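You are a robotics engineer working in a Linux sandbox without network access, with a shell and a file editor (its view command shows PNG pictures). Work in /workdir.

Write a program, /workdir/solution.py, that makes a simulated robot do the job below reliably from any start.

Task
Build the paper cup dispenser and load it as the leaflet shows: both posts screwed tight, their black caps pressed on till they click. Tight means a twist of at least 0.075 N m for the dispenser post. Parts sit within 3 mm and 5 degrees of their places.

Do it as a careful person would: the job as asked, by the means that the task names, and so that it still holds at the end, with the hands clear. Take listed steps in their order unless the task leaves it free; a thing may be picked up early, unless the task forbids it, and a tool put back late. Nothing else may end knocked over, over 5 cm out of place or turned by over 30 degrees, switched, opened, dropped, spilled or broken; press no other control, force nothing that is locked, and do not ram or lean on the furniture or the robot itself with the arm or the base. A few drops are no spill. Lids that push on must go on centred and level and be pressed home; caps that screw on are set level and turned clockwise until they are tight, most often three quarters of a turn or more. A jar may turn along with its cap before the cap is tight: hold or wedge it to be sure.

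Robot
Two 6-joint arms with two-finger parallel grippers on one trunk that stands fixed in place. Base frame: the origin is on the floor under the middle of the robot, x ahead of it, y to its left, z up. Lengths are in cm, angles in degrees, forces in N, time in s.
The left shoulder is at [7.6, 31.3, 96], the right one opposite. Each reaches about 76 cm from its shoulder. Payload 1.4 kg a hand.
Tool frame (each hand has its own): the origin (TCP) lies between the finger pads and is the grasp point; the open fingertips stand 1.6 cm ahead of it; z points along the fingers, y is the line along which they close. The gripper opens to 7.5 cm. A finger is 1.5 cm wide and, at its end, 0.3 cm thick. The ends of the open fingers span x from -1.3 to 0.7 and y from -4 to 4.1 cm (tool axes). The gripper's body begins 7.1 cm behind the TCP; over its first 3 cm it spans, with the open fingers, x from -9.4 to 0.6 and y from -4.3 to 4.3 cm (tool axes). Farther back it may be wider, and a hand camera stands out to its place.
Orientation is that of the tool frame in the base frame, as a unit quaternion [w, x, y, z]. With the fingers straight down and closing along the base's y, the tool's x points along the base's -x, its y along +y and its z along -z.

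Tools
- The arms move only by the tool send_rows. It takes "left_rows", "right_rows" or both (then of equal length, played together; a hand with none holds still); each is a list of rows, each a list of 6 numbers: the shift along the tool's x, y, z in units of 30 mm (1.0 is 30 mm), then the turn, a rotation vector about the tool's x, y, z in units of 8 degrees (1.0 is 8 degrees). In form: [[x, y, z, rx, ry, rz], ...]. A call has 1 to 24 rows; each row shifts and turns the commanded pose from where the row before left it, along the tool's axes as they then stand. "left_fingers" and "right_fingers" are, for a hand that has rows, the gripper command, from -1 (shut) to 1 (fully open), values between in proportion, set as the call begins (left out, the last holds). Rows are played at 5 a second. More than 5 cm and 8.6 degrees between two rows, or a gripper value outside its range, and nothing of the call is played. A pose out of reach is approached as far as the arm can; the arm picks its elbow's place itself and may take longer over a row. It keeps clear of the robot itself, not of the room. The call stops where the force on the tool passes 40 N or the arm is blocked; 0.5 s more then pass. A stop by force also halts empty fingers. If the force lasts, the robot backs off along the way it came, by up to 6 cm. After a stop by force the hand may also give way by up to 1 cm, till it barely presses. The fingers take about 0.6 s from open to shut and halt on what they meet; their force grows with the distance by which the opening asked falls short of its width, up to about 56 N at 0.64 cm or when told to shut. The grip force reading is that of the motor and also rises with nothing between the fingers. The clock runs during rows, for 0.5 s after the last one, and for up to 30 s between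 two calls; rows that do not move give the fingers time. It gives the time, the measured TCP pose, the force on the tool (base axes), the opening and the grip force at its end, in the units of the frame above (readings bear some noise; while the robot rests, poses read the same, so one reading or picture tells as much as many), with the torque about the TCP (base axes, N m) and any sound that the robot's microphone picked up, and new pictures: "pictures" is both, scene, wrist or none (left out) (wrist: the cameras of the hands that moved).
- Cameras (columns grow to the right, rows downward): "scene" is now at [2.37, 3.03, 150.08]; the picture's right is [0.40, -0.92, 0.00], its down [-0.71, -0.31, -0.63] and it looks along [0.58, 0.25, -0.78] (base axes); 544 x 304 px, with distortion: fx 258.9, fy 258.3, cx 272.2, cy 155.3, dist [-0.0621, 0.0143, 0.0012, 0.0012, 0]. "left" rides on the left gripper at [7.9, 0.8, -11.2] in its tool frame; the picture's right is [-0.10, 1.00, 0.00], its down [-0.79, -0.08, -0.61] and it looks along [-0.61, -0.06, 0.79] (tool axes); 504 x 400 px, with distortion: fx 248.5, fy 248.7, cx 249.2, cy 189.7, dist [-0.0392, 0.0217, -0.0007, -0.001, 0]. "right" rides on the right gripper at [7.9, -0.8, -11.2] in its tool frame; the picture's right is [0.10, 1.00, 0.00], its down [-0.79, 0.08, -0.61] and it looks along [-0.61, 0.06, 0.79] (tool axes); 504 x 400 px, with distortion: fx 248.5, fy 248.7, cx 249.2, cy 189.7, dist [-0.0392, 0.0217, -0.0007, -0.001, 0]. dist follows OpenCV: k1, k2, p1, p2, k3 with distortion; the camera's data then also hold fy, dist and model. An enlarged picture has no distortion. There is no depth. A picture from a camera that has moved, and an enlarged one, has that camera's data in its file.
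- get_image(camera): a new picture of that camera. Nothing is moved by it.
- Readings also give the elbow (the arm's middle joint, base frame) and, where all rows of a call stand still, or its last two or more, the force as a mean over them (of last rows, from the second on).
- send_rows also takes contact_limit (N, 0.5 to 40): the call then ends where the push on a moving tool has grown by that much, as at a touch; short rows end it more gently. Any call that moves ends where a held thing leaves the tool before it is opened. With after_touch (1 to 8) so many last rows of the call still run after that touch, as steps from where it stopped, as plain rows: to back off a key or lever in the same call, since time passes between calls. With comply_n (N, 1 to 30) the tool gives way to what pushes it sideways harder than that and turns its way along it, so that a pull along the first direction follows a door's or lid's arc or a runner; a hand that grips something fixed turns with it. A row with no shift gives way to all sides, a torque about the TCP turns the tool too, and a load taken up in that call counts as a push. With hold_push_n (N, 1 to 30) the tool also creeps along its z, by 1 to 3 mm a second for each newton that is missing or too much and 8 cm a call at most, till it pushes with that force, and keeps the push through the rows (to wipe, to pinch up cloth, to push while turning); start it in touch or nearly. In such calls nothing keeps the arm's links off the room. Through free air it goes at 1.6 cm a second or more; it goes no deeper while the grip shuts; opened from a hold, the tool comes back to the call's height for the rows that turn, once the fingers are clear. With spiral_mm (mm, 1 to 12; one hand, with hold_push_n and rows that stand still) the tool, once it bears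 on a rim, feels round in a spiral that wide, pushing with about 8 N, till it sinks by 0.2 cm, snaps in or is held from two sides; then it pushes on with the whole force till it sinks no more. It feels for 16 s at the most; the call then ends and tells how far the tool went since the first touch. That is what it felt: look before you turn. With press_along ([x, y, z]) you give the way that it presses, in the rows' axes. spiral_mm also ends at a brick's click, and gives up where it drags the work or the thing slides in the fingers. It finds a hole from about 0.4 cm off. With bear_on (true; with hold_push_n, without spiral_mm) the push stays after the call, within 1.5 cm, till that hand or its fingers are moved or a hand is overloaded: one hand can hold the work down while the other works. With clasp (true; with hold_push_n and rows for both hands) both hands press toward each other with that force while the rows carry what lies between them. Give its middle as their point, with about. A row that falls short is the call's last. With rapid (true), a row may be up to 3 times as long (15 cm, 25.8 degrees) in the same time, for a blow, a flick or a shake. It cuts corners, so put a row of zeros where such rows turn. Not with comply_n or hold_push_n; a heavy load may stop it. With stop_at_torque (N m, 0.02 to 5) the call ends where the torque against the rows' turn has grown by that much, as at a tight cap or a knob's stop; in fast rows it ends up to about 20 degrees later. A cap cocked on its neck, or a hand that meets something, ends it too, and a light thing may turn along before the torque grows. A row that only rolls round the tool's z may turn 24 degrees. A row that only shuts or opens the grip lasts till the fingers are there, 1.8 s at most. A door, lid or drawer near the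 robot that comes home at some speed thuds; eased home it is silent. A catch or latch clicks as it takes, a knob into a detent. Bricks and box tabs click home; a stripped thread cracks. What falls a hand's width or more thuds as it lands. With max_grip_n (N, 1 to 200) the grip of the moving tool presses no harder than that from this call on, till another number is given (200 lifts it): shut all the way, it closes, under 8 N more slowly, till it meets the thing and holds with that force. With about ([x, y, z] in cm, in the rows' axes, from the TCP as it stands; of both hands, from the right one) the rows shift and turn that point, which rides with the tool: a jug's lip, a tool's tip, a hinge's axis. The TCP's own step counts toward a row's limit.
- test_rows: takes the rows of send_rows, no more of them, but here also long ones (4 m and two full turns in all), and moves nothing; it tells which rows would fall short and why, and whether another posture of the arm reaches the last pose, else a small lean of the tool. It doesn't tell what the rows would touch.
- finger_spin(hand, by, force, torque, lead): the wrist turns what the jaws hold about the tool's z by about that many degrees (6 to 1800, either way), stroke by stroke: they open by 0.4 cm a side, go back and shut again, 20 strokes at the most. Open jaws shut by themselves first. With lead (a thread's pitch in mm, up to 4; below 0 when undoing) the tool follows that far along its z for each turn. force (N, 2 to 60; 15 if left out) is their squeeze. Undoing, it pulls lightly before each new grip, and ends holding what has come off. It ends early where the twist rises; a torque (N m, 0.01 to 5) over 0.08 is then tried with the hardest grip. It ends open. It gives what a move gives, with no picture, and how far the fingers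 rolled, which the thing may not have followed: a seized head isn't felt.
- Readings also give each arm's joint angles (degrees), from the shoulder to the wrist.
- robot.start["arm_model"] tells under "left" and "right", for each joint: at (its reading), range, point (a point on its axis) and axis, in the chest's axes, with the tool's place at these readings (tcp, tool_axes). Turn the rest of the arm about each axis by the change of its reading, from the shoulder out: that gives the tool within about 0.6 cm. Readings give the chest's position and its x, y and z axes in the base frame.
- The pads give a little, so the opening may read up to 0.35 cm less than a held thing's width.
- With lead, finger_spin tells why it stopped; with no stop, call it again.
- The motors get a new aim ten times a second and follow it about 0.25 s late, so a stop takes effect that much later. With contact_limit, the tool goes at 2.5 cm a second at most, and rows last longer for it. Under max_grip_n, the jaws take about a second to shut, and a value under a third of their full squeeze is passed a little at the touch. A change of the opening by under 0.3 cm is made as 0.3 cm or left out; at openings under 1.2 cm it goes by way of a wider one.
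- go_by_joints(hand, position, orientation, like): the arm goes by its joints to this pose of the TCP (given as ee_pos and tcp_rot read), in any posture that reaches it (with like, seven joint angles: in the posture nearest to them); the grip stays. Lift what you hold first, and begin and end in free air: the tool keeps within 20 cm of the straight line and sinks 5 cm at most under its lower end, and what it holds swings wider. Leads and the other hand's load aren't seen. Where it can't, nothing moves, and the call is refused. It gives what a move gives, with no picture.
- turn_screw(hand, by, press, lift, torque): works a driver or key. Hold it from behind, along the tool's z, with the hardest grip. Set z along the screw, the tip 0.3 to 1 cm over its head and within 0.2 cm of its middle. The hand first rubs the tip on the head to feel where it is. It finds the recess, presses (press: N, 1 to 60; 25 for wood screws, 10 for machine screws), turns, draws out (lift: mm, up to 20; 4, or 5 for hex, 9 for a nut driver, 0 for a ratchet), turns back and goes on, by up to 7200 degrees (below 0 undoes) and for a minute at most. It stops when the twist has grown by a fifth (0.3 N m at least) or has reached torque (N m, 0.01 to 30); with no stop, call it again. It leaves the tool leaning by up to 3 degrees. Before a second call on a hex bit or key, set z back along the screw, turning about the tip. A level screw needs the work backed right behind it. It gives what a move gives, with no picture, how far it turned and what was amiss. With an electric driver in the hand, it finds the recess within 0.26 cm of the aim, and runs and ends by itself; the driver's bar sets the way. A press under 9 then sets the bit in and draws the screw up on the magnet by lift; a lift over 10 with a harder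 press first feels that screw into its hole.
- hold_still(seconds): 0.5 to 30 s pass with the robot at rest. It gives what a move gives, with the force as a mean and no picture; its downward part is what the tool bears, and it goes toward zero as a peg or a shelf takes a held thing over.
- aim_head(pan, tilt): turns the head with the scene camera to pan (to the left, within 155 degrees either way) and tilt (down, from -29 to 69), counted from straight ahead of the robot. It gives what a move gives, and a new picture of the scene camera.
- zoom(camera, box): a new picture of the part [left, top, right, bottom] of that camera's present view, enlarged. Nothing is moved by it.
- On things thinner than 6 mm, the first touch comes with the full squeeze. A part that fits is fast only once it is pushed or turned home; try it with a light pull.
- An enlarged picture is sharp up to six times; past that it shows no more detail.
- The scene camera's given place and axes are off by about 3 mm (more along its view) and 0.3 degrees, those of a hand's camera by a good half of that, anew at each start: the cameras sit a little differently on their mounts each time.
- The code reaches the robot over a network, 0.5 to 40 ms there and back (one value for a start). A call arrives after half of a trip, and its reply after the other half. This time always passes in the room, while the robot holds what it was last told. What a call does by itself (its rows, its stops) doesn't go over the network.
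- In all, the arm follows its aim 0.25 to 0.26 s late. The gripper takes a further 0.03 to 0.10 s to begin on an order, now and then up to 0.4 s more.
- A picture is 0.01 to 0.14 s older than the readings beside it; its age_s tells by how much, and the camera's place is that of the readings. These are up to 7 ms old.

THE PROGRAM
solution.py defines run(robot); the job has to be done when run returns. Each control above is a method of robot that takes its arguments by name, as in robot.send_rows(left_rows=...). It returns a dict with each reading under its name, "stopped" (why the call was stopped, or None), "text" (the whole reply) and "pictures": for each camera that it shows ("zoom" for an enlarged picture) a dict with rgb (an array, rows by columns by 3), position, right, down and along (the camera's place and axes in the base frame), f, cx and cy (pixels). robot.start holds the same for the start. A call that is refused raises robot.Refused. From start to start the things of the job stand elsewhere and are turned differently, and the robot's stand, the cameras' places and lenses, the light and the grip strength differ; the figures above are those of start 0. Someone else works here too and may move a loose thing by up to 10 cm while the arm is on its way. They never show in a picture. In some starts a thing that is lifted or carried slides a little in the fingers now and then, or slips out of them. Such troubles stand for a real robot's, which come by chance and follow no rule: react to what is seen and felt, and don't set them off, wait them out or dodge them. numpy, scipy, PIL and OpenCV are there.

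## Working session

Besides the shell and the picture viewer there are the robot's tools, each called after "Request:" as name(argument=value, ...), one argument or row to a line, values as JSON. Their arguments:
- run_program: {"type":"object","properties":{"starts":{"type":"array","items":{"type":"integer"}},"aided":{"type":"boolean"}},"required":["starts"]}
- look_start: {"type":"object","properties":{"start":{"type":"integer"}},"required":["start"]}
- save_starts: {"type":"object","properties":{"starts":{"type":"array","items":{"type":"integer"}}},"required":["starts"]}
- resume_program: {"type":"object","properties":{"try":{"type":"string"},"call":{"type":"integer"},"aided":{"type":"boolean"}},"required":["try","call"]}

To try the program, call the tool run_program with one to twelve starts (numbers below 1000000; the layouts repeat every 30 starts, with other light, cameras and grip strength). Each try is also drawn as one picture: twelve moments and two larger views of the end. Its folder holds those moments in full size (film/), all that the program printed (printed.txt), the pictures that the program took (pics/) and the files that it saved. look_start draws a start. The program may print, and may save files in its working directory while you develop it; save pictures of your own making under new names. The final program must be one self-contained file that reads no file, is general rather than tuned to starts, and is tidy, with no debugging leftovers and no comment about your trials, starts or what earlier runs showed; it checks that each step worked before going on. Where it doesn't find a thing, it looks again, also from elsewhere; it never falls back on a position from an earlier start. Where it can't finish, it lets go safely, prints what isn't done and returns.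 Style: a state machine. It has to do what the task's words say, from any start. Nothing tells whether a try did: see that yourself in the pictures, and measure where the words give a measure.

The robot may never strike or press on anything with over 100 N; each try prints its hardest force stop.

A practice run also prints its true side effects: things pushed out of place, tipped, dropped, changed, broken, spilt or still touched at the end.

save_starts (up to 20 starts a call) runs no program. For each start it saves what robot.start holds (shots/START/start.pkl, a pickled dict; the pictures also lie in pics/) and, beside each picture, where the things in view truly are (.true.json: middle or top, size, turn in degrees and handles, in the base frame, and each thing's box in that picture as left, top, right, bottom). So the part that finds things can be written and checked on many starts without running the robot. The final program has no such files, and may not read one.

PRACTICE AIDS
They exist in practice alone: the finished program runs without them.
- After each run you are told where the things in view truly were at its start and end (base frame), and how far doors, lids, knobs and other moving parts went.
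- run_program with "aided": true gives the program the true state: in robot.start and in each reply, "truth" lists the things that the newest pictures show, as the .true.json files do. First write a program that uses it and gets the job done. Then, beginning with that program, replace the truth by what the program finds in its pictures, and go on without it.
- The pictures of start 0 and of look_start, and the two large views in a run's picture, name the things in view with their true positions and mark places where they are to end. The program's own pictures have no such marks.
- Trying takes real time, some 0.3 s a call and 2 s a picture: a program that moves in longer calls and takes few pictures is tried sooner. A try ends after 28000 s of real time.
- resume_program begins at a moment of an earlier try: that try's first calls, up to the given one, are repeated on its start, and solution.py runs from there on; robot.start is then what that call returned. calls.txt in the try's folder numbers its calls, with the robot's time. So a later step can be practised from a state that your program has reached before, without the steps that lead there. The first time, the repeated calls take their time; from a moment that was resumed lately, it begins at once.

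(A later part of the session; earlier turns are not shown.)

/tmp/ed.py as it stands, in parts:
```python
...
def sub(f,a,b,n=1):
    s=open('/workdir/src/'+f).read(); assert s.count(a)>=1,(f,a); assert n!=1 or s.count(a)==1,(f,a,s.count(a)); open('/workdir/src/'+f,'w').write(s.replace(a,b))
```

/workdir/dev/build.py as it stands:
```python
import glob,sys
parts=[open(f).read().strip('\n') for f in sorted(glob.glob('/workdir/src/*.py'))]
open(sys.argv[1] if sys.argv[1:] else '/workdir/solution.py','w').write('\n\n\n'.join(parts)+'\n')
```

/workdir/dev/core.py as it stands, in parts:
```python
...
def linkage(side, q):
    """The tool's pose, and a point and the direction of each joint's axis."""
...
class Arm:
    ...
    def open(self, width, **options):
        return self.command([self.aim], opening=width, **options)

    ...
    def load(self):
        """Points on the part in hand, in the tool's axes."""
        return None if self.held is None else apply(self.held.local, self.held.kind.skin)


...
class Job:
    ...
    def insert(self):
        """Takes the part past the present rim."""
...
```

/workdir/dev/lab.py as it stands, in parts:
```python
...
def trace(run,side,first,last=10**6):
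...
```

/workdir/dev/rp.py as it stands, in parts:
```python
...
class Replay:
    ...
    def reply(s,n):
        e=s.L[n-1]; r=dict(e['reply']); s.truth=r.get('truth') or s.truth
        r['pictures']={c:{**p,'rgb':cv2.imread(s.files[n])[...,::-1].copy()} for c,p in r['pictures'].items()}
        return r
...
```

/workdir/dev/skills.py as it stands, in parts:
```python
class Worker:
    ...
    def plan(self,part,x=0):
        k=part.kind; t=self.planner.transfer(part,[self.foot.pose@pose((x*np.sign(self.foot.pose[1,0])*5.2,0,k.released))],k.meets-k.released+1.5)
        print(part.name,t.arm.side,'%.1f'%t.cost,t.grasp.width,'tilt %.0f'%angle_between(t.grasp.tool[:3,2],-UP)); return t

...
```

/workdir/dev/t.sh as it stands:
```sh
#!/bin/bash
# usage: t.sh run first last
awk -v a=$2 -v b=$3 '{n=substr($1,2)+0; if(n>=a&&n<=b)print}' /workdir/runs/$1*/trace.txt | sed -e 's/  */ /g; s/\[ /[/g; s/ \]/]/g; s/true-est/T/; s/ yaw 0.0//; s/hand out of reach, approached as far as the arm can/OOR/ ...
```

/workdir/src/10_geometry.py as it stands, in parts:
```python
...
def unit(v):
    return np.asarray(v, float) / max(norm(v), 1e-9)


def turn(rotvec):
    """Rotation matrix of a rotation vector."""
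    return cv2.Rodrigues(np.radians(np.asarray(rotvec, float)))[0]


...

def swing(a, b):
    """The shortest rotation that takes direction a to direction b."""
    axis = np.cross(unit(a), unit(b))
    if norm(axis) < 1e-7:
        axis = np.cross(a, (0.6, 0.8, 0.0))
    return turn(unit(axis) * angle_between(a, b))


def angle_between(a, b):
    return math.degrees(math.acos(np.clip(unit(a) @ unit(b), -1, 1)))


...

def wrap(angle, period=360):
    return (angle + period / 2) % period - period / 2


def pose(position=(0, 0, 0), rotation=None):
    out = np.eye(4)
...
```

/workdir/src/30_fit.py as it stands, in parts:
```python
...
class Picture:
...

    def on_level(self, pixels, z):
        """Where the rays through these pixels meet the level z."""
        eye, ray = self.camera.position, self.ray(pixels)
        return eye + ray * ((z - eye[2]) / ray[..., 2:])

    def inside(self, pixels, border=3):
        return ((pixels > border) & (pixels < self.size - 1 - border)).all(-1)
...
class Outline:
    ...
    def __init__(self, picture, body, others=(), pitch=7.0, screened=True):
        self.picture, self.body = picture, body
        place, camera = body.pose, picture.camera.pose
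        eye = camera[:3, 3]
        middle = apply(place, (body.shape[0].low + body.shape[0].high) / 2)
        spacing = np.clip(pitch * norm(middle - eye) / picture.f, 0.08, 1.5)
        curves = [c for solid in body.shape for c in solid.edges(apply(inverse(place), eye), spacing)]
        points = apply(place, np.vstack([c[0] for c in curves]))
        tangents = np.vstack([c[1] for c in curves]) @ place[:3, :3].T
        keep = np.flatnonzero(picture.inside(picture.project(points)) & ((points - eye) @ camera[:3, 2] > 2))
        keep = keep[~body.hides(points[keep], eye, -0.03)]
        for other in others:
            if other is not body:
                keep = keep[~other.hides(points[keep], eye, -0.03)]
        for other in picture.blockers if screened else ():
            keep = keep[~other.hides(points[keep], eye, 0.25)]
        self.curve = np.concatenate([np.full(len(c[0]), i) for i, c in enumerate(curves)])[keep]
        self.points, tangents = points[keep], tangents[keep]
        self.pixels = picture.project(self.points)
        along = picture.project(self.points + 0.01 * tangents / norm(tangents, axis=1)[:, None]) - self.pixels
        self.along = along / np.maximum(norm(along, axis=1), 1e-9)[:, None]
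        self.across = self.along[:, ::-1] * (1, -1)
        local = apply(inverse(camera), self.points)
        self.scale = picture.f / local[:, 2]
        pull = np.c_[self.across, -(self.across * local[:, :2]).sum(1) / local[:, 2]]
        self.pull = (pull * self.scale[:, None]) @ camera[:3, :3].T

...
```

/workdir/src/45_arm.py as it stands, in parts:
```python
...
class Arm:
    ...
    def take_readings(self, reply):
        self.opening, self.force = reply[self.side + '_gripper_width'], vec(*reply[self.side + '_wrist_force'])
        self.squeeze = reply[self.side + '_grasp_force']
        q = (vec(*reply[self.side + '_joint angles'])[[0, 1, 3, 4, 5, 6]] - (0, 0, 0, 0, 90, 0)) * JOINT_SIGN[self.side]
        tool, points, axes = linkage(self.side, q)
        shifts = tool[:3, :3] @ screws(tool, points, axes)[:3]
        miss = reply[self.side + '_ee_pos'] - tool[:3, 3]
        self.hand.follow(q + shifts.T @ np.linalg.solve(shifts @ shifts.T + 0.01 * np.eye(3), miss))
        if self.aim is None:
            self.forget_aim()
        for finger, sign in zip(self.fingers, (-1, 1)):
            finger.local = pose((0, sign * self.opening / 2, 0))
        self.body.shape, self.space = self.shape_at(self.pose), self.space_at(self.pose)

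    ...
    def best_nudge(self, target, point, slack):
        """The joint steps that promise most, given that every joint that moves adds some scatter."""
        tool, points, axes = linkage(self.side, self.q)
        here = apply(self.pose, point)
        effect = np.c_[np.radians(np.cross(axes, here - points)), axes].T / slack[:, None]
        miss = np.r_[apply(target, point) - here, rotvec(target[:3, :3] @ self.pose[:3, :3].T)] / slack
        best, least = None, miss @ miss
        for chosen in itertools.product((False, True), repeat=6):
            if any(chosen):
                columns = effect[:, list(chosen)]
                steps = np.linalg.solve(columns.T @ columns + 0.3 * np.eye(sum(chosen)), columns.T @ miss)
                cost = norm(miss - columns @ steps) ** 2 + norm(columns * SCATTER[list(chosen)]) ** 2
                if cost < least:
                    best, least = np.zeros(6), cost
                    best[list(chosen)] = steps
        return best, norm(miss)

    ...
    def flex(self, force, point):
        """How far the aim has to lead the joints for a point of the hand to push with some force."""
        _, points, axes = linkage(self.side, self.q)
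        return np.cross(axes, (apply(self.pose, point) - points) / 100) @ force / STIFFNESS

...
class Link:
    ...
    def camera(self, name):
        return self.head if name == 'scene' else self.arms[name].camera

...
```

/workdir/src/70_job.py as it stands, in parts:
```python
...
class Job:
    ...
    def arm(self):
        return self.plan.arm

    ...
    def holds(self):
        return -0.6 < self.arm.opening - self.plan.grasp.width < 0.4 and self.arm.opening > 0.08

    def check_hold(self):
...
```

```bash
cd /workdir; cat > t.py <<'E'
import sys,pickle; sys.path.insert(0,'dev')
L=pickle.load(open('runs/029_start259/log.pkl','rb'))['log']
for a,b in((358,363),(379,383),(402,428),(448,452)):
  for i in range(a,b):
    e=L[i]; r=e['reply']
    if e['name']=='send_rows': print(i+1,{k:v for k,v in e['args'].items() if 'rows' not in k},r['left_gripper_width'],r['left_grasp_force'],r['right_gripper_width'],r['right_grasp_force'],r['stopped'])
E
python t.py
cat > t2.py <<'E'
import sys,pickle,glob,re; sys.path.insert(0,'dev')
# openings and squeezes with wall pinches of the collar, and with empty fingers
for d in sorted(glob.glob('runs/02[0-9]_start*')):
    try: T=open(d+'/trace.txt').read().split('\n')
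    except: continue
    idx=[int(l[1:].split()[0]) for l in T if 'PICK collar' in l and 'w 0.3' in l]
    if not idx: continue
    L=pickle.load(open(d+'/log.pkl','rb'))['log']
    if len(L)<max(idx): continue
    for n in idx:
        side=[l for l in T if l.startswith('[%d '%n) and 'PICK collar' in l][0].split()[4]
        o=[];on=False
        for e in L[n:n+70]:
            if e['name']!='send_rows': continue
            f=e['args'].get(side+'_fingers')
            if f==-1: on=True
            elif f is not None and on: break
            if on: o.append((e['reply'][side+'_gripper_width'],e['reply'][side+'_grasp_force']))
        print(d[5:],n,side,len(o),[x[0] for x in o][:12],[x[1] for x in o][:4])
E
python t2.py
```

```text
360 {} 2.11 0.2 7.51 0.0 None
361 {'max_grip_n': 20, 'left_fingers': -1.0} 0.07 50.8 7.51 0.1 None
362 {'left_fingers': -0.6} 1.48 0.0 7.51 0.0 None
363 {} 1.48 0.0 7.51 0.1 None
380 {} 2.02 0.0 7.51 0.0 None
381 {'max_grip_n': 20, 'left_fingers': -1.0} 0.07 50.8 7.51 0.0 None
382 {'left_fingers': -0.6} 1.48 0.1 7.51 0.0 None
383 {} 1.48 0.1 7.51 0.2 None
403 {} 7.49 0.0 2.11 0.0 None
404 {'max_grip_n': 20, 'right_fingers': -1.0} 7.49 0.1 0.16 21.3 None
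405 {} 7.49 0.0 0.16 21.8 None
407 {} 7.49 0.0 0.16 21.9 None
413 {} 7.49 0.2 0.16 21.0 None
417 {} 7.49 0.0 0.16 21.8 None
420 {} 7.49 0.0 0.05 51.3 None
421 {} 7.49 0.1 0.05 51.6 None
422 {} 7.49 0.1 0.05 50.4 None
423 {} 7.49 0.1 0.05 50.7 None
424 {} 7.49 0.1 0.05 50.8 None
425 {} 7.49 0.2 0.05 51.4 None
426 {'right_fingers': -0.6} 7.49 0.0 1.46 0.0 None
427 {} 7.49 0.0 1.46 0.0 None
428 {'right_fingers': 1.0} 7.49 0.1 7.47 0.0 None
449 {} 7.49 0.0 2.27 0.1 None
450 {'max_grip_n': 20, 'right_fingers': -1.0} 7.49 0.0 0.2 21.2 None
451 {} 7.49 0.1 0.2 21.2 None
023_start107 300 left 18 [0.25, 0.25, 0.25, 0.25, 0.25, 0.25, 0.25, 0.25, 0.25, 0.25, 0.25, 0.25] [21.1, 21.2, 21.4, 21.3]
023_start110 776 left 26 [0.2, 0.2, 0.2, 0.2, 0.2, 0.2, 0.2, 0.2, 0.2, 0.2, 0.2, 0.2] [21.5, 21.4, 21.9, 21.1]
023_start111 313 left 23 [0.22, 0.22, 0.22, 0.22, 0.22, 0.22, 0.22, 0.22, 0.22, 0.22, 0.22, 0.22] [22.4, 22.2, 21.7, 22.1]
023_start91 358 right 13 [0.23, 0.18, 0.18, 0.18, 0.18, 0.18, 0.18, 0.18, 0.18, 0.18, 0.18, 0.18] [21.2, 17.6, 17.2, 17.1]
025_start128 357 left 25 [0.17, 0.17, 0.17, 0.17, 0.17, 0.17, 0.17, 0.17, 0.17, 0.17, 0.17, 0.17] [20.1, 19.8, 21.1, 20.3]
025_start143 299 left 28 [0.27, 0.27, 0.27, 0.27, 0.27, 0.27, 0.27, 0.27, 0.27, 0.27, 0.27, 0.27] [21.6, 21.5, 21.4, 21.6]
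025_start144 357 left 28 [0.7, 0.7, 0.68, 0.65, 0.65, 0.65, 0.65, 0.65, 0.65, 0.65, 0.65, 0.65] [38.1, 38.7, 37.9, 35.3]
025_start149 320 left 25 [0.24, 0.24, 0.24, 0.24, 0.24, 0.24, 0.24, 0.24, 0.24, 0.24, 0.24, 0.24] [19.4, 19.7, 19.6, 20.2]
026_start133 344 left 25 [0.14, 0.14, 0.14, 0.14, 0.14, 0.14, 0.14, 0.14, 0.14, 0.14, 0.14, 0.14] [26.6, 26.7, 26.1, 26.4]
026_start138 366 right 25 [0.14, 0.14, 0.14, 0.14, 0.14, 0.14, 0.14, 0.14, 0.14, 0.14, 0.14, 0.14] [23.1, 22.9, 23.2, 23.1]
026_start173 396 left 20 [0.27, 0.27, 0.27, 0.27, 0.27, 0.27, 0.27, 0.27, 0.27, 0.27, 0.27, 0.27] [21.1, 22.1, 21.7, 22.0]
026_start179 384 left 20 [0.13, 0.16, 0.16, 0.16, 0.16, 0.16, 0.16, 0.16, 0.16, 0.16, 0.16, 0.16] [58.7, 19.7, 20.3, 19.9]
027_start180 338 left 23 [0.16, 0.16, 0.16, 0.16, 0.16, 0.16, 0.16, 0.16, 0.16, 0.16, 0.16, 0.16] [24.2, 23.6, 23.9, 24.2]
027_start182 363 left 17 [0.1, 0.13, 0.13, 0.13, 0.13, 0.13, 0.13, 0.13, 0.13, 0.13, 0.13, 0.13] [49.4, 21.3, 21.0, 21.1]
027_start183 327 left 29 [0.1, 0.1, 0.1, 0.1, 0.1, 0.1, 0.1, 0.1, 0.1, 0.1, 0.1, 0.1] [59.9, 60.0, 59.7, 59.3]
027_start184 337 left 22 [0.22, 0.22, 0.22, 0.22, 0.22, 0.22, 0.22, 0.22, 0.22, 0.22, 0.22, 0.22] [22.4, 19.1, 18.5, 18.2]
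027_start185 337 left 26 [0.21, 0.21, 0.21, 0.21, 0.21, 0.21, 0.21, 0.21, 0.21, 0.21, 0.21, 0.21] [22.9, 23.3, 22.9, 23.0]
027_start191 313 left 14 [0.21, 0.24, 0.24, 0.24, 0.24, 0.24, 0.24, 0.24, 0.24, 0.24, 0.24, 0.24] [50.6, 21.9, 21.6, 21.5]
027_start191 345 left 28 [0.21, 0.24, 0.24, 0.24, 0.24, 0.24, 0.24, 0.24, 0.24, 0.24, 0.24, 0.24] [50.6, 21.9, 21.6, 21.5]
027_start195 338 left 2 [0.1, 0.08] [40.5, 40.8]
027_start195 376 left 16 [0.19, 0.19, 0.19, 0.19, 0.19, 0.19, 0.19, 0.19, 0.19, 0.19, 0.19, 0.19] [22.0, 22.7, 22.5, 22.9]
028_start212 381 left 22 [0.21, 0.21, 0.21, 0.21, 0.21, 0.21, 0.21, 0.21, 0.21, 0.21, 0.21, 0.21] [21.7, 21.9, 21.2, 21.7]
028_start213 349 left 28 [0.21, 0.21, 0.21, 0.21, 0.21, 0.21, 0.21, 0.21, 0.21, 0.21, 0.21, 0.21] [19.7, 20.9, 20.1, 19.7]
028_start216 374 left 24 [0.25, 0.25, 0.25, 0.25, 0.25, 0.25, 0.25, 0.25, 0.25, 0.25, 0.25, 0.25] [20.7, 20.4, 20.7, 20.3]
028_start219 372 left 21 [0.23, 0.23, 0.23, 0.23, 0.23, 0.23, 0.23, 0.23, 0.23, 0.23, 0.23, 0.23] [18.6, 18.8, 18.4, 18.9]
028_start220 311 left 19 [0.26, 0.26, 0.26, 0.26, 0.26, 0.26, 0.26, 0.26, 0.26, 0.26, 0.26, 0.26] [18.9, 19.7, 18.8, 18.9]
028_start224 360 left 33 [0.2, 0.2, 0.21, 0.21, 0.21, 0.21, 0.21, 0.21, 0.21, 0.21, 0.21, 0.21] [19.8, 19.9, 19.7, 19.9]
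028_start225 350 left 2 [0.11, 0.07] [45.1, 44.3]
028_start225 391 left 28 [0.22, 0.22, 0.18, 0.18, 0.18, 0.18, 0.18, 0.18, 0.18, 0.18, 0.18, 0.18] [22.3, 22.2, 21.6, 21.3]
028_start239 324 left 27 [0.14, 0.14, 0.14, 0.14, 0.14, 0.14, 0.14, 0.14, 0.14, 0.14, 0.14, 0.14] [19.6, 19.9, 19.7, 20.3]
029_start242 337 left 18 [0.25, 0.25, 0.25, 0.25, 0.25, 0.25, 0.25, 0.25, 0.25, 0.25, 0.25, 0.25] [21.2, 21.8, 22.2, 22.0]
029_start246 328 left 31 [0.2, 0.2, 0.2, 0.2, 0.2, 0.2, 0.2, 0.2, 0.2, 0.2, 0.2, 0.2] [19.7, 20.1, 20.1, 20.2]
029_start250 308 left 11 [0.2, 0.2, 0.2, 0.2, 0.2, 0.2, 0.2, 0.2, 0.2, 0.2, 0.2] [16.8, 16.2, 16.8, 16.1]
029_start250 342 left 34 [0.2, 0.2, 0.2, 0.2, 0.2, 0.2, 0.2, 0.2, 0.2, 0.2, 0.2, 0.2] [16.8, 16.2, 16.8, 16.1]
029_start256 394 left 26 [0.21, 0.23, 0.21, 0.23, 0.23, 0.23, 0.23, 0.23, 0.23, 0.23, 0.23, 0.23] [21.1, 21.3, 21.0, 21.5]
029_start258 341 right 22 [0.18, 0.22, 0.22, 0.22, 0.22, 0.22, 0.22, 0.22, 0.22, 0.22, 0.22, 0.22] [56.1, 24.9, 24.1, 24.3]
029_start259 353 left 1 [0.07] [50.8]
029_start259 373 left 1 [0.07] [50.8]
029_start259 393 right 11 [0.16, 0.16, 0.16, 0.16, 0.16, 0.05, 0.05, 0.05, 0.05, 0.05, 0.05] [21.3, 21.8, 21.9, 21.0]
029_start259 438 right 18 [0.2, 0.2, 0.2, 0.2, 0.2, 0.2, 0.2, 0.2, 0.2, 0.2, 0.2, 0.2] [21.2, 21.2, 21.3, 21.4]
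029_start263 320 left 16 [0.24, 0.24, 0.24, 0.24, 0.24, 0.24, 0.24, 0.24, 0.24, 0.24, 0.24, 0.24] [21.6, 21.6, 21.4, 22.2]
029_start268 361 left 33 [0.17, 0.18, 0.17, 0.17, 0.17, 0.17, 0.17, 0.17, 0.17, 0.17, 0.17, 0.17] [23.1, 22.9, 23.1, 22.3]
```

```bash
cd /workdir; cat > t2.py <<'E'
import sys,pickle,glob,re; sys.path.insert(0,'dev')
for d in sorted(glob.glob('runs/0*')):
    try: L=pickle.load(open(d+'/log.pkl','rb'))['log']
    except Exception as e: continue
    for side in('left','right'):
        prev=None
        for i,e in enumerate(L):
            r=e['reply']
            if side+'_gripper_width' not in r: continue
            w=r[side+'_gripper_width']
            if w<0.11 and w!=prev: print(d[5:],i+1,side,w,r[side+'_grasp_force'],{k:v for k,v in e['args'].items() if 'rows' not in k},(r['stopped'] or '')[:70])
            prev=w
E
python t2.py; dev/t.sh 027_start195 344 376 150 | head -20;  dev/t.sh 028_start225 356 392 150 | head -20
```

```text
005_start13 22 left 0.0 37.2 {'left_fingers': -1.0} 
008_start13 1 left 0.0 38.8 {'left_fingers': -1} 
009_start13 1 left 0.0 38.8 {'left_fingers': -1} 
013_start13 70 right 0.0 40.0 {'right_fingers': -1.0} 
023_start91 196 right 0.0 14.9 {'max_grip_n': 35, 'stop_at_torque': 0.11, 'right_fingers': -1.0} stopped in row 15 (right hand): the torque grew by the amount asked; t
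025_start128 575 right 0.0 40.9 {} stopped in row 1 (right hand): the held thing left the tool; the comma
027_start182 376 left 0.1 49.4 {'max_grip_n': 20, 'left_fingers': -1.0} 
027_start183 340 left 0.1 59.9 {'max_grip_n': 20, 'left_fingers': -1.0} 
027_start195 346 left 0.1 40.5 {'max_grip_n': 20, 'left_fingers': -1.0} 
027_start195 347 left 0.08 40.8 {} 
028_start212 630 left 0.0 38.3 {'max_grip_n': 60, 'left_fingers': -1.0} 
028_start225 362 left 0.07 44.3 {} 
029_start256 159 right 0.0 38.3 {} stopped in row 4 (right hand): the held thing left the tool; the comma
029_start259 361 left 0.07 50.8 {'max_grip_n': 20, 'left_fingers': -1.0} 
029_start259 381 left 0.07 50.8 {'max_grip_n': 20, 'left_fingers': -1.0} 
029_start259 420 right 0.05 51.3 {} 
[344 566s] look ['l3'] all 0.63 collar 0.61/471 moved [-0. -0. 0.] 0.1 T [0.03 -0.14 -0.03] tilt 0 z0 0.8
[345 567s] settle True miss [-0.05 -0.01 -0.03] lag [-0.14 0.61 -0.25 -0.34 0.19 0.17]
[346 569s] LIFT opening 0.1
[347 570s] SETBACK in lift collar the collar is not in the fingers
[347 570s] RECOVER
[348 571s] REVIEW
[356 576s] check board 0.76 board 0.72 foot 0.64 lid 0.64 white plate 0.65 cups 0.52 cap 0.49 cap 0.40 tube 0.30
[373 576s] look ['s1'] all 0.59 foot 0.35/36 moved [-0. -0. 0.] 0.0 T [0.11 -0.04 1.14] tilt 0 z0 0.0
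[373 576s] look ['l1'] all 0.52 foot 0.49/42 moved [0. 0. 0.] 0.0 T [0.1 -0.04 1.14] tilt 0 z0 0.0
[373 576s] look ['r1'] all 0.68 foot 0.63/40 moved [-0. 0. 0.] 0.0 T [0.11 -0.04 1.14] tilt 0 z0 0.0
[373 576s] look ['s3', 'l2', 'r2'] all 0.68 foot 0.72/210 moved [-0.01 0.01 0.] 0.0 T [0.12 -0.05 1.14] tilt 0 z0 0.0
[373 576s] find collar 0.56 [51.77 25.2 74.89] lean 1 T [0.03 -0.2 0.01] tilt 0 z0 0.8
[373 576s] LOOK_AHEAD
[373 576s] CHOOSE
[376 576s] best_of collar 0.71 from first 0.04 0.4 T [0.07 -0.19 0.] tilt 0 z0 0.8
[376 576s] look ['s5', 'l6', 'r6'] all 0.73 collar 0.75/593 moved [0.03 0.01 0.02] 0.0 T [0.04 -0.2 -0.02] tilt 0 z0 0.8
[376 576s] PICK collar left w 0.3 at [0.66 2.9 2.91] tilt -56 cost 1.3 
[356 597s] look ['l3'] all 0.70 collar 0.66/465 moved [-0.01 0. 0.] 0.0 T [0.34 -0.16 -0.03] tilt 0 z0 0.8
[360 601s] settle True miss [-0.04 -0. -0.01] lag [0.15 0.57 -0.1 0.2 -0.34 -0.3]
[361 602s] LIFT opening 0.11
[362 604s] SETBACK in lift collar the collar is not in the fingers
[362 604s] RECOVER
[363 604s] REVIEW
[371 609s] check board 0.74 board 0.71 foot 0.67 lid 0.64 white plate 0.67 cups 0.50 cap 0.48 cap 0.38 tube 0.30
[388 609s] look ['s1'] all 0.61 foot 0.43/36 moved [-0. 0. 0.] 0.0 T [0.43 -0.12 1.13] tilt 0 z0 0.0
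[388 609s] look ['l1'] all 0.55 foot 0.51/42 moved [0. 0. -0.] 0.0 T [0.42 -0.13 1.13] tilt 0 z0 0.0
[388 609s] look ['r1'] all 0.60 foot 0.54/40 moved [-0. 0. 0.] 0.0 T [0.43 -0.13 1.13] tilt 0 z0 0.0
[388 609s] look ['s3', 'l2', 'r2'] all 0.69 foot 0.72/214 moved [-0.01 0.01 0.] 0.0 T [0.44 -0.14 1.13] tilt 0 z0 0.0
[388 609s] find collar 0.55 [50.38 25.32 74.93] lean 1 T [0.42 -0.22 -0.03] tilt 0 z0 0.8
[388 609s] LOOK_AHEAD
[388 609s] CHOOSE
[391 609s] best_of collar 0.67 from first 0.05 0.3 T [0.46 -0.2 -0.03] tilt 0 z0 0.8
[391 609s] look ['s6', 'l6', 'r6'] all 0.74 collar 0.76/634 moved [0.05 0.01 -0.] 0.1 T [0.42 -0.21 -0.03] tilt 0 z0 0.8
[391 609s] PICK collar left w 0.3 at [0.49 2.9 3.05] tilt -42 cost 1.4 
```

```bash
cd /workdir; for d in runs/02[3-9]_start*; do grep -A1 "heard: snap" $d/trace.txt | grep -v snap | grep -v '^--' | awk '{printf "%s%s ", $3,$4}'; done | tr ' ' '\n' | sort | uniq -c; grep -l "has not clicked" runs/*/trace.txt; dev/t.sh 029_start256 672 700 170 | grep -E "PICK|CARRY|LIFT"; dev/t.sh 029_start258 626 665 170
```

```text
     29 press10
     28 press15
      2 press20
runs/026_start138/trace.txt
runs/029_start256/trace.txt
[679 847s] LIFT opening 1.54
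[681 848s] CARRY cap left w 1.7 at [1.1 0.03 1.23] tilt -62 cost 1.5 
[631 838s] check board 0.73 board 0.68 foot 0.59 lid 0.57 cups 0.49 cap 0.44
[631 838s] LOOK_AHEAD
[631 838s] CHOOSE
[634 838s] best_of cap 0.52 from first 0.11 1.9 T [-0.35 0.36 -0.02] tilt 0 z0 0.8
[634 838s] look ['s6', 'l6', 'r6'] all 0.62 foot 0.59/276 moved [0.02 0.01 0.] 0.0 T [-0.32 0.29 1.15] tilt 0 z0 0.0
[634 838s] PICK cap right w 1.7 at [-0.07 0. 2.26] tilt 14 cost 0.5 
[638 844s] SETBACK in pick cap the cap is not where it was
[638 844s] RECOVER
[638 844s] REVIEW
[646 849s] check board 0.74 board 0.68 foot 0.59 lid 0.57 cups 0.47
[663 849s] look ['s1'] all 0.59 foot 0.47/35 moved [-0. 0. -0.] 0.0 T [-0.32 0.29 1.15] tilt 0 z0 0.0
[663 849s] look ['l1'] all 0.62 foot 0.50/41 moved [0. -0. 0.] 0.0 T [-0.32 0.29 1.15] tilt 0 z0 0.0
[663 849s] look ['r1'] all 0.64 foot 0.55/41 moved [0. 0. 0.] 0.0 T [-0.32 0.29 1.15] tilt 0 z0 0.0
[663 849s] look ['s3', 'l2', 'r2'] all 0.67 foot 0.71/213 moved [-0. -0.01 0.] 0.0 T [-0.32 0.3 1.15] tilt 0 z0 0.0
[663 849s] find cap 0.40 [40.96 -24.81 74.91] lean 2 T [-0.26 0.41 -0.11] tilt 0 z0 0.8
[663 849s] LOOK_AHEAD
[663 849s] CHOOSEgrep: runs/024_start91/trace.txt: No such file or directory
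```

```bash
cd /workdir; cat dev/ed.py; python - <<'E'
import sys; sys.path.insert(0,'dev')
from ed import sub
sub('70_job.py',"""        return -0.6 < self.arm.opening - self.plan.grasp.width < 0.4 and self.arm.opening > 0.08
""","""        return max(self.plan.grasp.width - 0.6, 0.02) < self.arm.opening < self.plan.grasp.width + 0.4
""")
E
python dev/build.py /tmp/sol.py; python - <<'E'
import ast,re,collections
s=open('/tmp/sol.py').read(); t=ast.parse(s)
loads=collections.Counter()
for n in ast.walk(t):
    if isinstance(n,ast.Name) and isinstance(n.ctx,ast.Load): loads[n.id]+=1
    if isinstance(n,ast.Attribute) and isinstance(n.ctx,ast.Load): loads[n.attr]+=1
defs=set()
for n in ast.walk(t):
    if isinstance(n,(ast.FunctionDef,ast.ClassDef)): defs.add(n.name)
    if isinstance(n,ast.Name) and isinstance(n.ctx,ast.Store): defs.add(n.id)
    if isinstance(n,ast.Attribute) and isinstance(n.ctx,ast.Store): defs.add(n.attr)
    if isinstance(n,ast.arg): defs.add(n.arg)
    if isinstance(n,ast.alias): defs.add(n.asname or n.name)
print('unused',[d for d in defs if not loads[d]])
for f in ast.walk(t):
    if isinstance(f,ast.FunctionDef):
        st={n.id for n in ast.walk(f) if isinstance(n,ast.Name) and isinstance(n.ctx,ast.Store)}|{a.arg for a in f.args.args}
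        ld={n.id for n in ast.walk(f) if isinstance(n,ast.Name) and isinstance(n.ctx,ast.Load)}
        u=st-ld-{'_','self'}
        if u: print(f.name,u)
L=[len(l) for l in s.split('\n')]; print(len(L),max(L),sum(l>120 for l in L),sum(l>130 for l in L),sum(l>140 for l in L))
E
cat dev/posts.py; python dev/posts.py 029
```

```text
import re
def sub(f,a,b,n=1):
    s=open('/workdir/src/'+f).read(); assert s.count(a)>=1,(f,a); assert n!=1 or s.count(a)==1,(f,a,s.count(a)); open('/workdir/src/'+f,'w').write(s.replace(a,b))
unused ['__len__', 'squeeze', 'curve', 'swing', '_', 'wrap', 'on_level']
edges {'eye'}
edges {'eye', 'spacing'}
best_nudge {'tool'}
2413 146 63 19 3
import pickle,glob,sys,numpy as np
for d in sorted(sum([glob.glob('/workdir/runs/%s*'%a) for a in sys.argv[1:]],[])):
    L=pickle.load(open(d+'/log.pkl','rb'))['log']; cur=None; rows={}
    for i,e in enumerate(L):
        a=e['args']; r=e['reply']
        if 'stop_at_torque' in a and r.get('truth'):
            side='left' if 'left_rows' in a else 'right'; p=np.array(r[side+'_ee_pos'])
            def yaw(r):
                ts=[x for x in r['truth'] if 'dispenser post' in x['name']]; f=[x for x in r['truth'] if 'foot' in x['name']]
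                t=min(ts,key=lambda x:np.hypot(*(x['centre'][:2]-p[:2]))); return t['yaw']-f[0]['yaw'],t['centre'][1]>f[0]['centre'][1]
            try: y0,k=yaw(L[i-1]['reply']); y1,_=yaw(r)
            except Exception: continue
            rows.setdefault(k,[]).append((y0,y1,bool(r['stopped']),r[side+'_torque'][2],len(a[side+'_rows'])))
    for k,R in rows.items():
        tot=0; out=[]; last=R[0][0]
        for y0,y1,st,T,n in R:
            tot+=(last-y1+20)%360-20; last=y1
            if tot>1290 or st: out.append('%d%s(%.2f)'%(tot,'S' if st else '',T))
        print(d.split('_')[-1],'L' if k else 'R',' '.join(out))
start242 L 1369(0.04) 1433S(0.01) 1436S(-0.07) 1438S(-0.05)
start242 R 1361(0.05) 1432(0.17) 1440S(-0.17) 1440S(-0.10)
start246 L 1359(0.10) 1432S(-0.03) 1440S(-0.08) 1441S(-0.08)
start246 R 1361(0.04) 1438S(-0.08) 1440(0.10) 1441(0.10) 1440S(-0.04) 1440S(-0.02)
start250 L 1373(0.04) 1438S(-0.10) 1440S(-0.05) 1440S(-0.11)
start250 R 1357(0.11) 1437S(-0.10) 1440S(-0.10) 1440S(-0.05)
start256 L 33S(-0.02) 237S(-0.01) 1311(0.04) 1430(0.11) 1441S(-0.05) 1440S(-0.02)
start256 R 1031S(-0.05) 1351(0.03) 1434S(-0.07) 1436(0.17) 1439(0.18) 1440S(-0.02) 1440S(-0.07)
start258 L 1368(0.07) 1436S(-0.12) 1440S(-0.13) 1439S(-0.13)
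start258 R 1372(0.04) 1433S(-0.01) 1439S(-0.06) 1439S(-0.12)
start259 L 1363(0.05) 1433S(-0.08) 1440S(-0.12) 1440S(-0.10)
start259 R 1364(0.06) 1430S(-0.05) 1435S(-0.10) 1438S(-0.09)
start263 L 1364(0.01) 1439S(-0.09) 1438S(-0.06) 1438S(-0.08)
start263 R 1365(0.05) 1435S(-0.06) 1440S(-0.14) 1440S(-0.08)
start268 L 1362(0.08) 1439(0.16) 1440S(-0.08) 1440S(-0.08)
start268 R 1365(0.07) 1442(0.12) 1441S(-0.09) 1438S(-0.08)
```

```bash
cd /workdir; python - <<'E'
import sys; sys.path.insert(0,'dev')
from ed import sub
sub('10_geometry.py','''def swing(a, b):
    """The shortest rotation that takes direction a to direction b."""
    axis = np.cross(unit(a), unit(b))
    if norm(axis) < 1e-7:
        axis = np.cross(a, (0.6, 0.8, 0.0))
    return turn(unit(axis) * angle_between(a, b))


''','')
sub('10_geometry.py','''def wrap(angle, period=360):
    return (angle + period / 2) % period - period / 2


''','')
sub('30_fit.py','''    def on_level(self, pixels, z):
        """Where the rays through these pixels meet the level z."""
        eye, ray = self.camera.position, self.ray(pixels)
        return eye + ray * ((z - eye[2]) / ray[..., 2:])

''','')
sub('30_fit.py','''        self.curve = np.concatenate([np.full(len(c[0]), i) for i, c in enumerate(curves)])[keep]
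''','')
sub('45_arm.py','''        self.squeeze = reply[self.side + '_grasp_force']
''','')
sub('45_arm.py','''        tool, points, axes = linkage(self.side, self.q)
        here = apply''','''        _, points, axes = linkage(self.side, self.q)
        here = apply''')
E
echo 'def wrap(angle, period=360): return (angle + period / 2) % period - period / 2' >> dev/lab.py
grep -n "\.force" src/*.py; awk 'length>120{print FILENAME":"FNR": "$0}' src/*.py
```

```text
src/45_arm.py:78:        self.opening, self.force = reply[self.side + '_gripper_width'], vec(*reply[self.side + '_wrist_force'])
src/20_shapes.py:81:     """A clear tube. Only those edges show that have both their faces to one side, and they all run with that side alike."""
src/20_shapes.py:139:         return np.concatenate([(cdist(batch, self.balls[:, :3]) - self.balls[:, 3]).min(1) for batch in batches]).reshape(p.shape[:-1])
src/25_parts.py:6: PAD, FINGERTIP, NAIL = vec(0, 0, 0), vec(0.15, 0, 0.9), vec(0.15, 0, 1.2)  # the points of the tool that take long, short and low things
src/25_parts.py:38:     return grasps([((0, 0, z), 0, cost) for z, cost in costs.items()], np.arange(-widest, widest + 1, 7), width, opening, point)
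src/25_parts.py:69:     """A kind of thing: its shape and colours, the tilts and heights at which it can rest, how it is held and how it is fitted."""
src/25_parts.py:71:     def __init__(self, name, shape, colours, tilts=(0,), lifts=(0,), count=1, flips=False, holds=(), grip=0, fitting=None):
src/25_parts.py:96:         return [0] if level and self.round else np.linspace(0, span, int(math.radians(span) * self.size / step), endpoint=False)
src/25_parts.py:102: POST = Kind('post', [Lathe([(0, 0), (0.9, 0), (0.9, 7.2), (0.6, 7.2), (0.6, 16.4), (0.4, 16.4), (0.4, 18.6), (0, 18.6)])],
src/25_parts.py:109: COLLAR = Kind('collar', [Lathe([(2.3, 0), (2.55, 0), (2.55, 0.8), (3.05, 0.8), (3.05, 2.2), (2.8, 2.2), (2.8, 1.2), (2.3, 1.2)])],
src/25_parts.py:115:             holds=round_grasps({5.5: 0.2, 7.0: 0, 8.2: 0, 9.0: 0.3}, 5.5, 7.5), grip=20, fitting=Fitting([Rim(10.6)], 10.1, 9.6, 9.6))
src/25_parts.py:118: CAP = Kind('cap', [Lathe([(0.42, 0), (0.85, 0), (0.85, 1.64), (0.5, 2), (0, 2), (0, 1.4), (0.42, 1.4)], edges=(0, 1, 2, 3))],
src/25_parts.py:122: CUPS = Kind('cups', [Lathe([(0, 0), (1.65, 0), (2.25, 4.3), (2.42, 4.3), (2.42, 11.2), (2.2, 11.2), (1.6, 7), (0, 7)], edges=(1, 3, 4, 5))],
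src/25_parts.py:124:             holds=round_grasps({7.0: 0.6, 8.6: 0.3, 10.0: 0}, 4.84, 7.2) + round_grasps({5.6: 1}, 4.84, 7.2, widest=154), grip=12,
src/25_parts.py:126: LID = Kind('lid', [Lathe([(0, 0), (2.48, 0), (2.48, 0.7), (2.75, 0.7), (2.75, 1), (0.68, 1.3), (0.68, 1.8), (0.85, 1.8), (0.85, 2.8), (0, 2.8)],
src/30_fit.py:3: CHANNELS = np.float32([[0.58, -1.8, -1.0], [0.58, 1.8, -1.0], [0.58, 0, 2.0]])  # brightness and two hues, which bear less noise
src/30_fit.py:80:         return np.array([self.picture.sample(self.picture.smooth, self.crossings(reach) + k * self.along[:, None]) for k in shifts])
src/30_fit.py:93:         return 7.5 * np.maximum(fine[:, 6:-4] - fine[:, 4:-6], 0) * np.clip((coarse[:, 8:-2] - coarse[:, 2:-8]) / 0.8, 0, 1)
src/30_fit.py:222:         variances, ways = np.linalg.eigh(mapping @ self.covariance @ mapping.T + np.diag(np.tile(self.JITTER, len(loose)) ** 2))
src/35_scan.py:63:         dx, dy = (cv2.Sobel(self.picture.smooth, -1, *order, scale=0.125 / self.picture.noise) for order in ((1, 0), (0, 1)))
src/35_scan.py:74:                 self.masks[body] = body.hides(eye + 150 * picture.ray(pixels.reshape(-1, 2)), eye, 0.1).reshape(pixels.shape[:2])
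src/35_scan.py:85:         columns, rows = np.moveaxis(np.clip(self.picture.project(points) + 0.5, 0, self.picture.size - 1).astype(int), -1, 0)
src/35_scan.py:113:         around = corners[(corners @ ways.T).argmax(0)] + ways * 0.6 * self.picture.f / norm(part.middle - self.picture.camera.position)
src/35_scan.py:121:         ways = np.rint(np.arctan2(outline.across[:, 1], outline.across[:, 0]) * DIRECTIONS / np.pi).astype(int) % DIRECTIONS
src/35_scan.py:148:         lines = np.stack(np.broadcast_arrays(xs[:, None, None] + np.linspace(-0.06, 0.06, 41)[:, None] * ys, ys, TABLE), -1)
src/35_scan.py:183:         fit, scans = Fit(self.pictures, [part], [part], rest_spread(part), self.known), dict(zip(self.pictures, self.scans))
src/35_scan.py:219:         alike = (norm(middles - part.middle, axis=1) < 0.3 + share * part.kind.size) & (axes @ axis > math.cos(math.radians(angle)))
src/45_arm.py:16: FINGER = np.array([(1.6, 0, 0.17), (-1.2, -2.8, 0.66), (-4.5, -8.3, 2.0), (-6.3, -9, 2.6), (-7.3, -9, 2.3)])  # z, least x, thickness
src/45_arm.py:191:             self.bias = np.where(steps != 0, np.clip(self.aim - self.q - self.lead, self.bias - 0.2, self.bias + 0.2), self.bias)
src/45_arm.py:200:         """Sinks with a point over its target and tells whether it got there. With a slack, it steers closely on the way."""
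src/45_arm.py:205:             steps = None if slack is None else self.best_nudge(raised(target, height - 0.25), point, slack * (1.5, 1.5, 0.3, 1, 1, 1))[0]
src/45_arm.py:208:                 self.run([self.hand.joints(raised(target, height - owed - share * stride)) for share in (0.5, 1)], free=False)
src/45_arm.py:221:         """Pushes a point of the hand sideways, round and round and ever harder, so that what it holds finds its hole."""
src/45_arm.py:223:         turning = np.linalg.solve(screws(*linkage(self.side, self.q)), np.r_[np.cross(point, self.pose[2, :3]) * math.pi / 180, self.pose[2, :3]])
src/45_arm.py:224:         aims = [self.aim + s * (self.flex(force * heading(50 * k), point) + twist_too * math.sin(1.3 * k) * turning) for k, s in enumerate(share)]
src/45_arm.py:296:         pixels = flat * (1 + lens['dist'][0] * square + lens['dist'][1] * square ** 2) * lens['f'] + (lens['cx'], lens['cy'])
src/45_arm.py:298:         return (pixels.min(0) + pixels.max(0)) / 2, np.ptp(pixels, axis=0) + 2 * border * lens['f'] / max(local[:, 2].mean(), 2), full
src/45_arm.py:302:         return self.call('zoom', camera=name, box=np.r_[middle - size / 2, middle + size / 2].tolist())['pictures']['zoom']
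src/45_arm.py:329:         weight = 1e-3 + np.outer(*[np.minimum(np.bartlett(count) * count / 40, 1) for count in tile['rgb'].shape[:2]]) ** 2
src/50_planner.py:54:         """The least distance from the arm, and from the points of its load, to anything else, at each of some postures."""
src/50_planner.py:124:                 best = Transfer(cost, part, arm, grasp, inverse(part.pose) @ picks[pick_costs.argmin()], places[place_costs.argmin()])
src/50_planner.py:133:         return Transfer(costs.min(), part, arm, grasp, None, places[costs.argmin()]) if np.isfinite(costs.min()) else None
src/50_planner.py:145:         others = [thing for thing in bench.besides(part) if thing.kind is not BOARD and thing.parent in (None, bench.foot)]
src/50_planner.py:147:         for place in sorted(places, key=lambda place: norm((place[:2, 3] - (40, 0)) * (1, 0.5)) + self.random.uniform(0, 20)):
src/50_planner.py:151:             if level and all(thing.distance(skin).min() > 3 for thing in others) and norm(place[:2, 3] - part.position[:2]) > 1:
src/50_planner.py:174:         """Tool poses 4 degrees apart, clockwise round a post; the index of the given one, and those of the best stroke's ends."""
src/50_planner.py:260:         place = ARM_BASE[side] * (1, 1, 0) + random.uniform(26, 46) * heading(q[0] + random.normal(0, 8)) + UP * random.uniform(90, 114)
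src/60_bench.py:4: OVERVIEW = np.array([(x, y, z) for x, z, half in ((22, 73, 54), (80, 73, 56), (66, 93, 50)) for y in (-half, 0, half)], float)
src/60_bench.py:5: SEEN, PLAIN = 0.26, 0.35  # the support that a thing's edges have at least if it is there, and if it is there beyond doubt
src/60_bench.py:74:         wholes, panoramas = self.pictures(*[(camera,) for camera in CAMERAS]), [self.panorama(camera) for camera in CAMERAS]
src/60_bench.py:78:             self.front = self.front or search.scans[0].front_edge(min(thing.corners()[:, 0].min() for thing in self.things) - 1)
src/60_bench.py:152:         steps = [np.zeros(6)] + [sign * step for sign in (-1, 1) for step in np.diag((0.8, 0, 0.8, 0, 12, 0))[[0, 2, 4]]]
src/60_bench.py:168:         heights = [0] + [0.4 * step for step in range(1, 3)] + list(np.arange(1.4, fitting.rims[0].height - fitting.seat + 0.8, 0.8))
src/70_job.py:6:          Step(WHITE_PLATE, 0, 'white plate put on'), Step(CAP, 1, 'left cap pressed on'), Step(CAP, -1, 'right cap pressed on'),
src/70_job.py:101:         free = (joint_room(q) > 3) & (self.planner.room(self.arm, q, release_opening(self.plan.grasp), skip=[self.part]) > 0.3)
src/70_job.py:127:         return [Body(kind.name, pose((side * POST_SPAN, 0, kind.fitting.seat)), kind.shape, self.foot) for kind, side, _ in steps]
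src/70_job.py:204:         plan = plan or cheapest(plans + [self.relay(part, functools.partial(self.planner.transfer, part)) for part in self.spares()])
src/70_job.py:246:         if self.on_foot and part.kind in (POST, CAP, LID) and self.offset()[2] < self.fitting.caught and lean(part.pose) < 5:
src/70_job.py:272:         arm.settle(raised(place, 0.6) @ inverse(part.local), part.local[:3, 3], vec(0.3, 0.3, 0.3, 1.5, 1.5, 5), tries=3)
src/70_job.py:290:         with self.planner.imagining([arm.space_at(tool) for tool in (blend(arm.pose, lowest, 0.5), lowest, backed(lowest))]):
src/70_job.py:351:         if self.offset()[2] < past + 0.1 and lean(part.pose) < 6 and norm(self.offset()[:2]) < 0.25 + 4 * self.rim.slack:
src/70_job.py:382:         """Turns the post, stroke by stroke, until the full twist has ended two strokes at the thread's end, or six in a row."""
src/70_job.py:491:             places = [place for tilt in self.part.kind.tilts for place in itertools.islice(self.planner.stopovers(self.part, tilt), 100)]
src/70_job.py:492:             plan = next(filter(None, (self.planner.deposit(self.arm, self.plan.grasp.width, place, 2.5) for place in places)), None)
```

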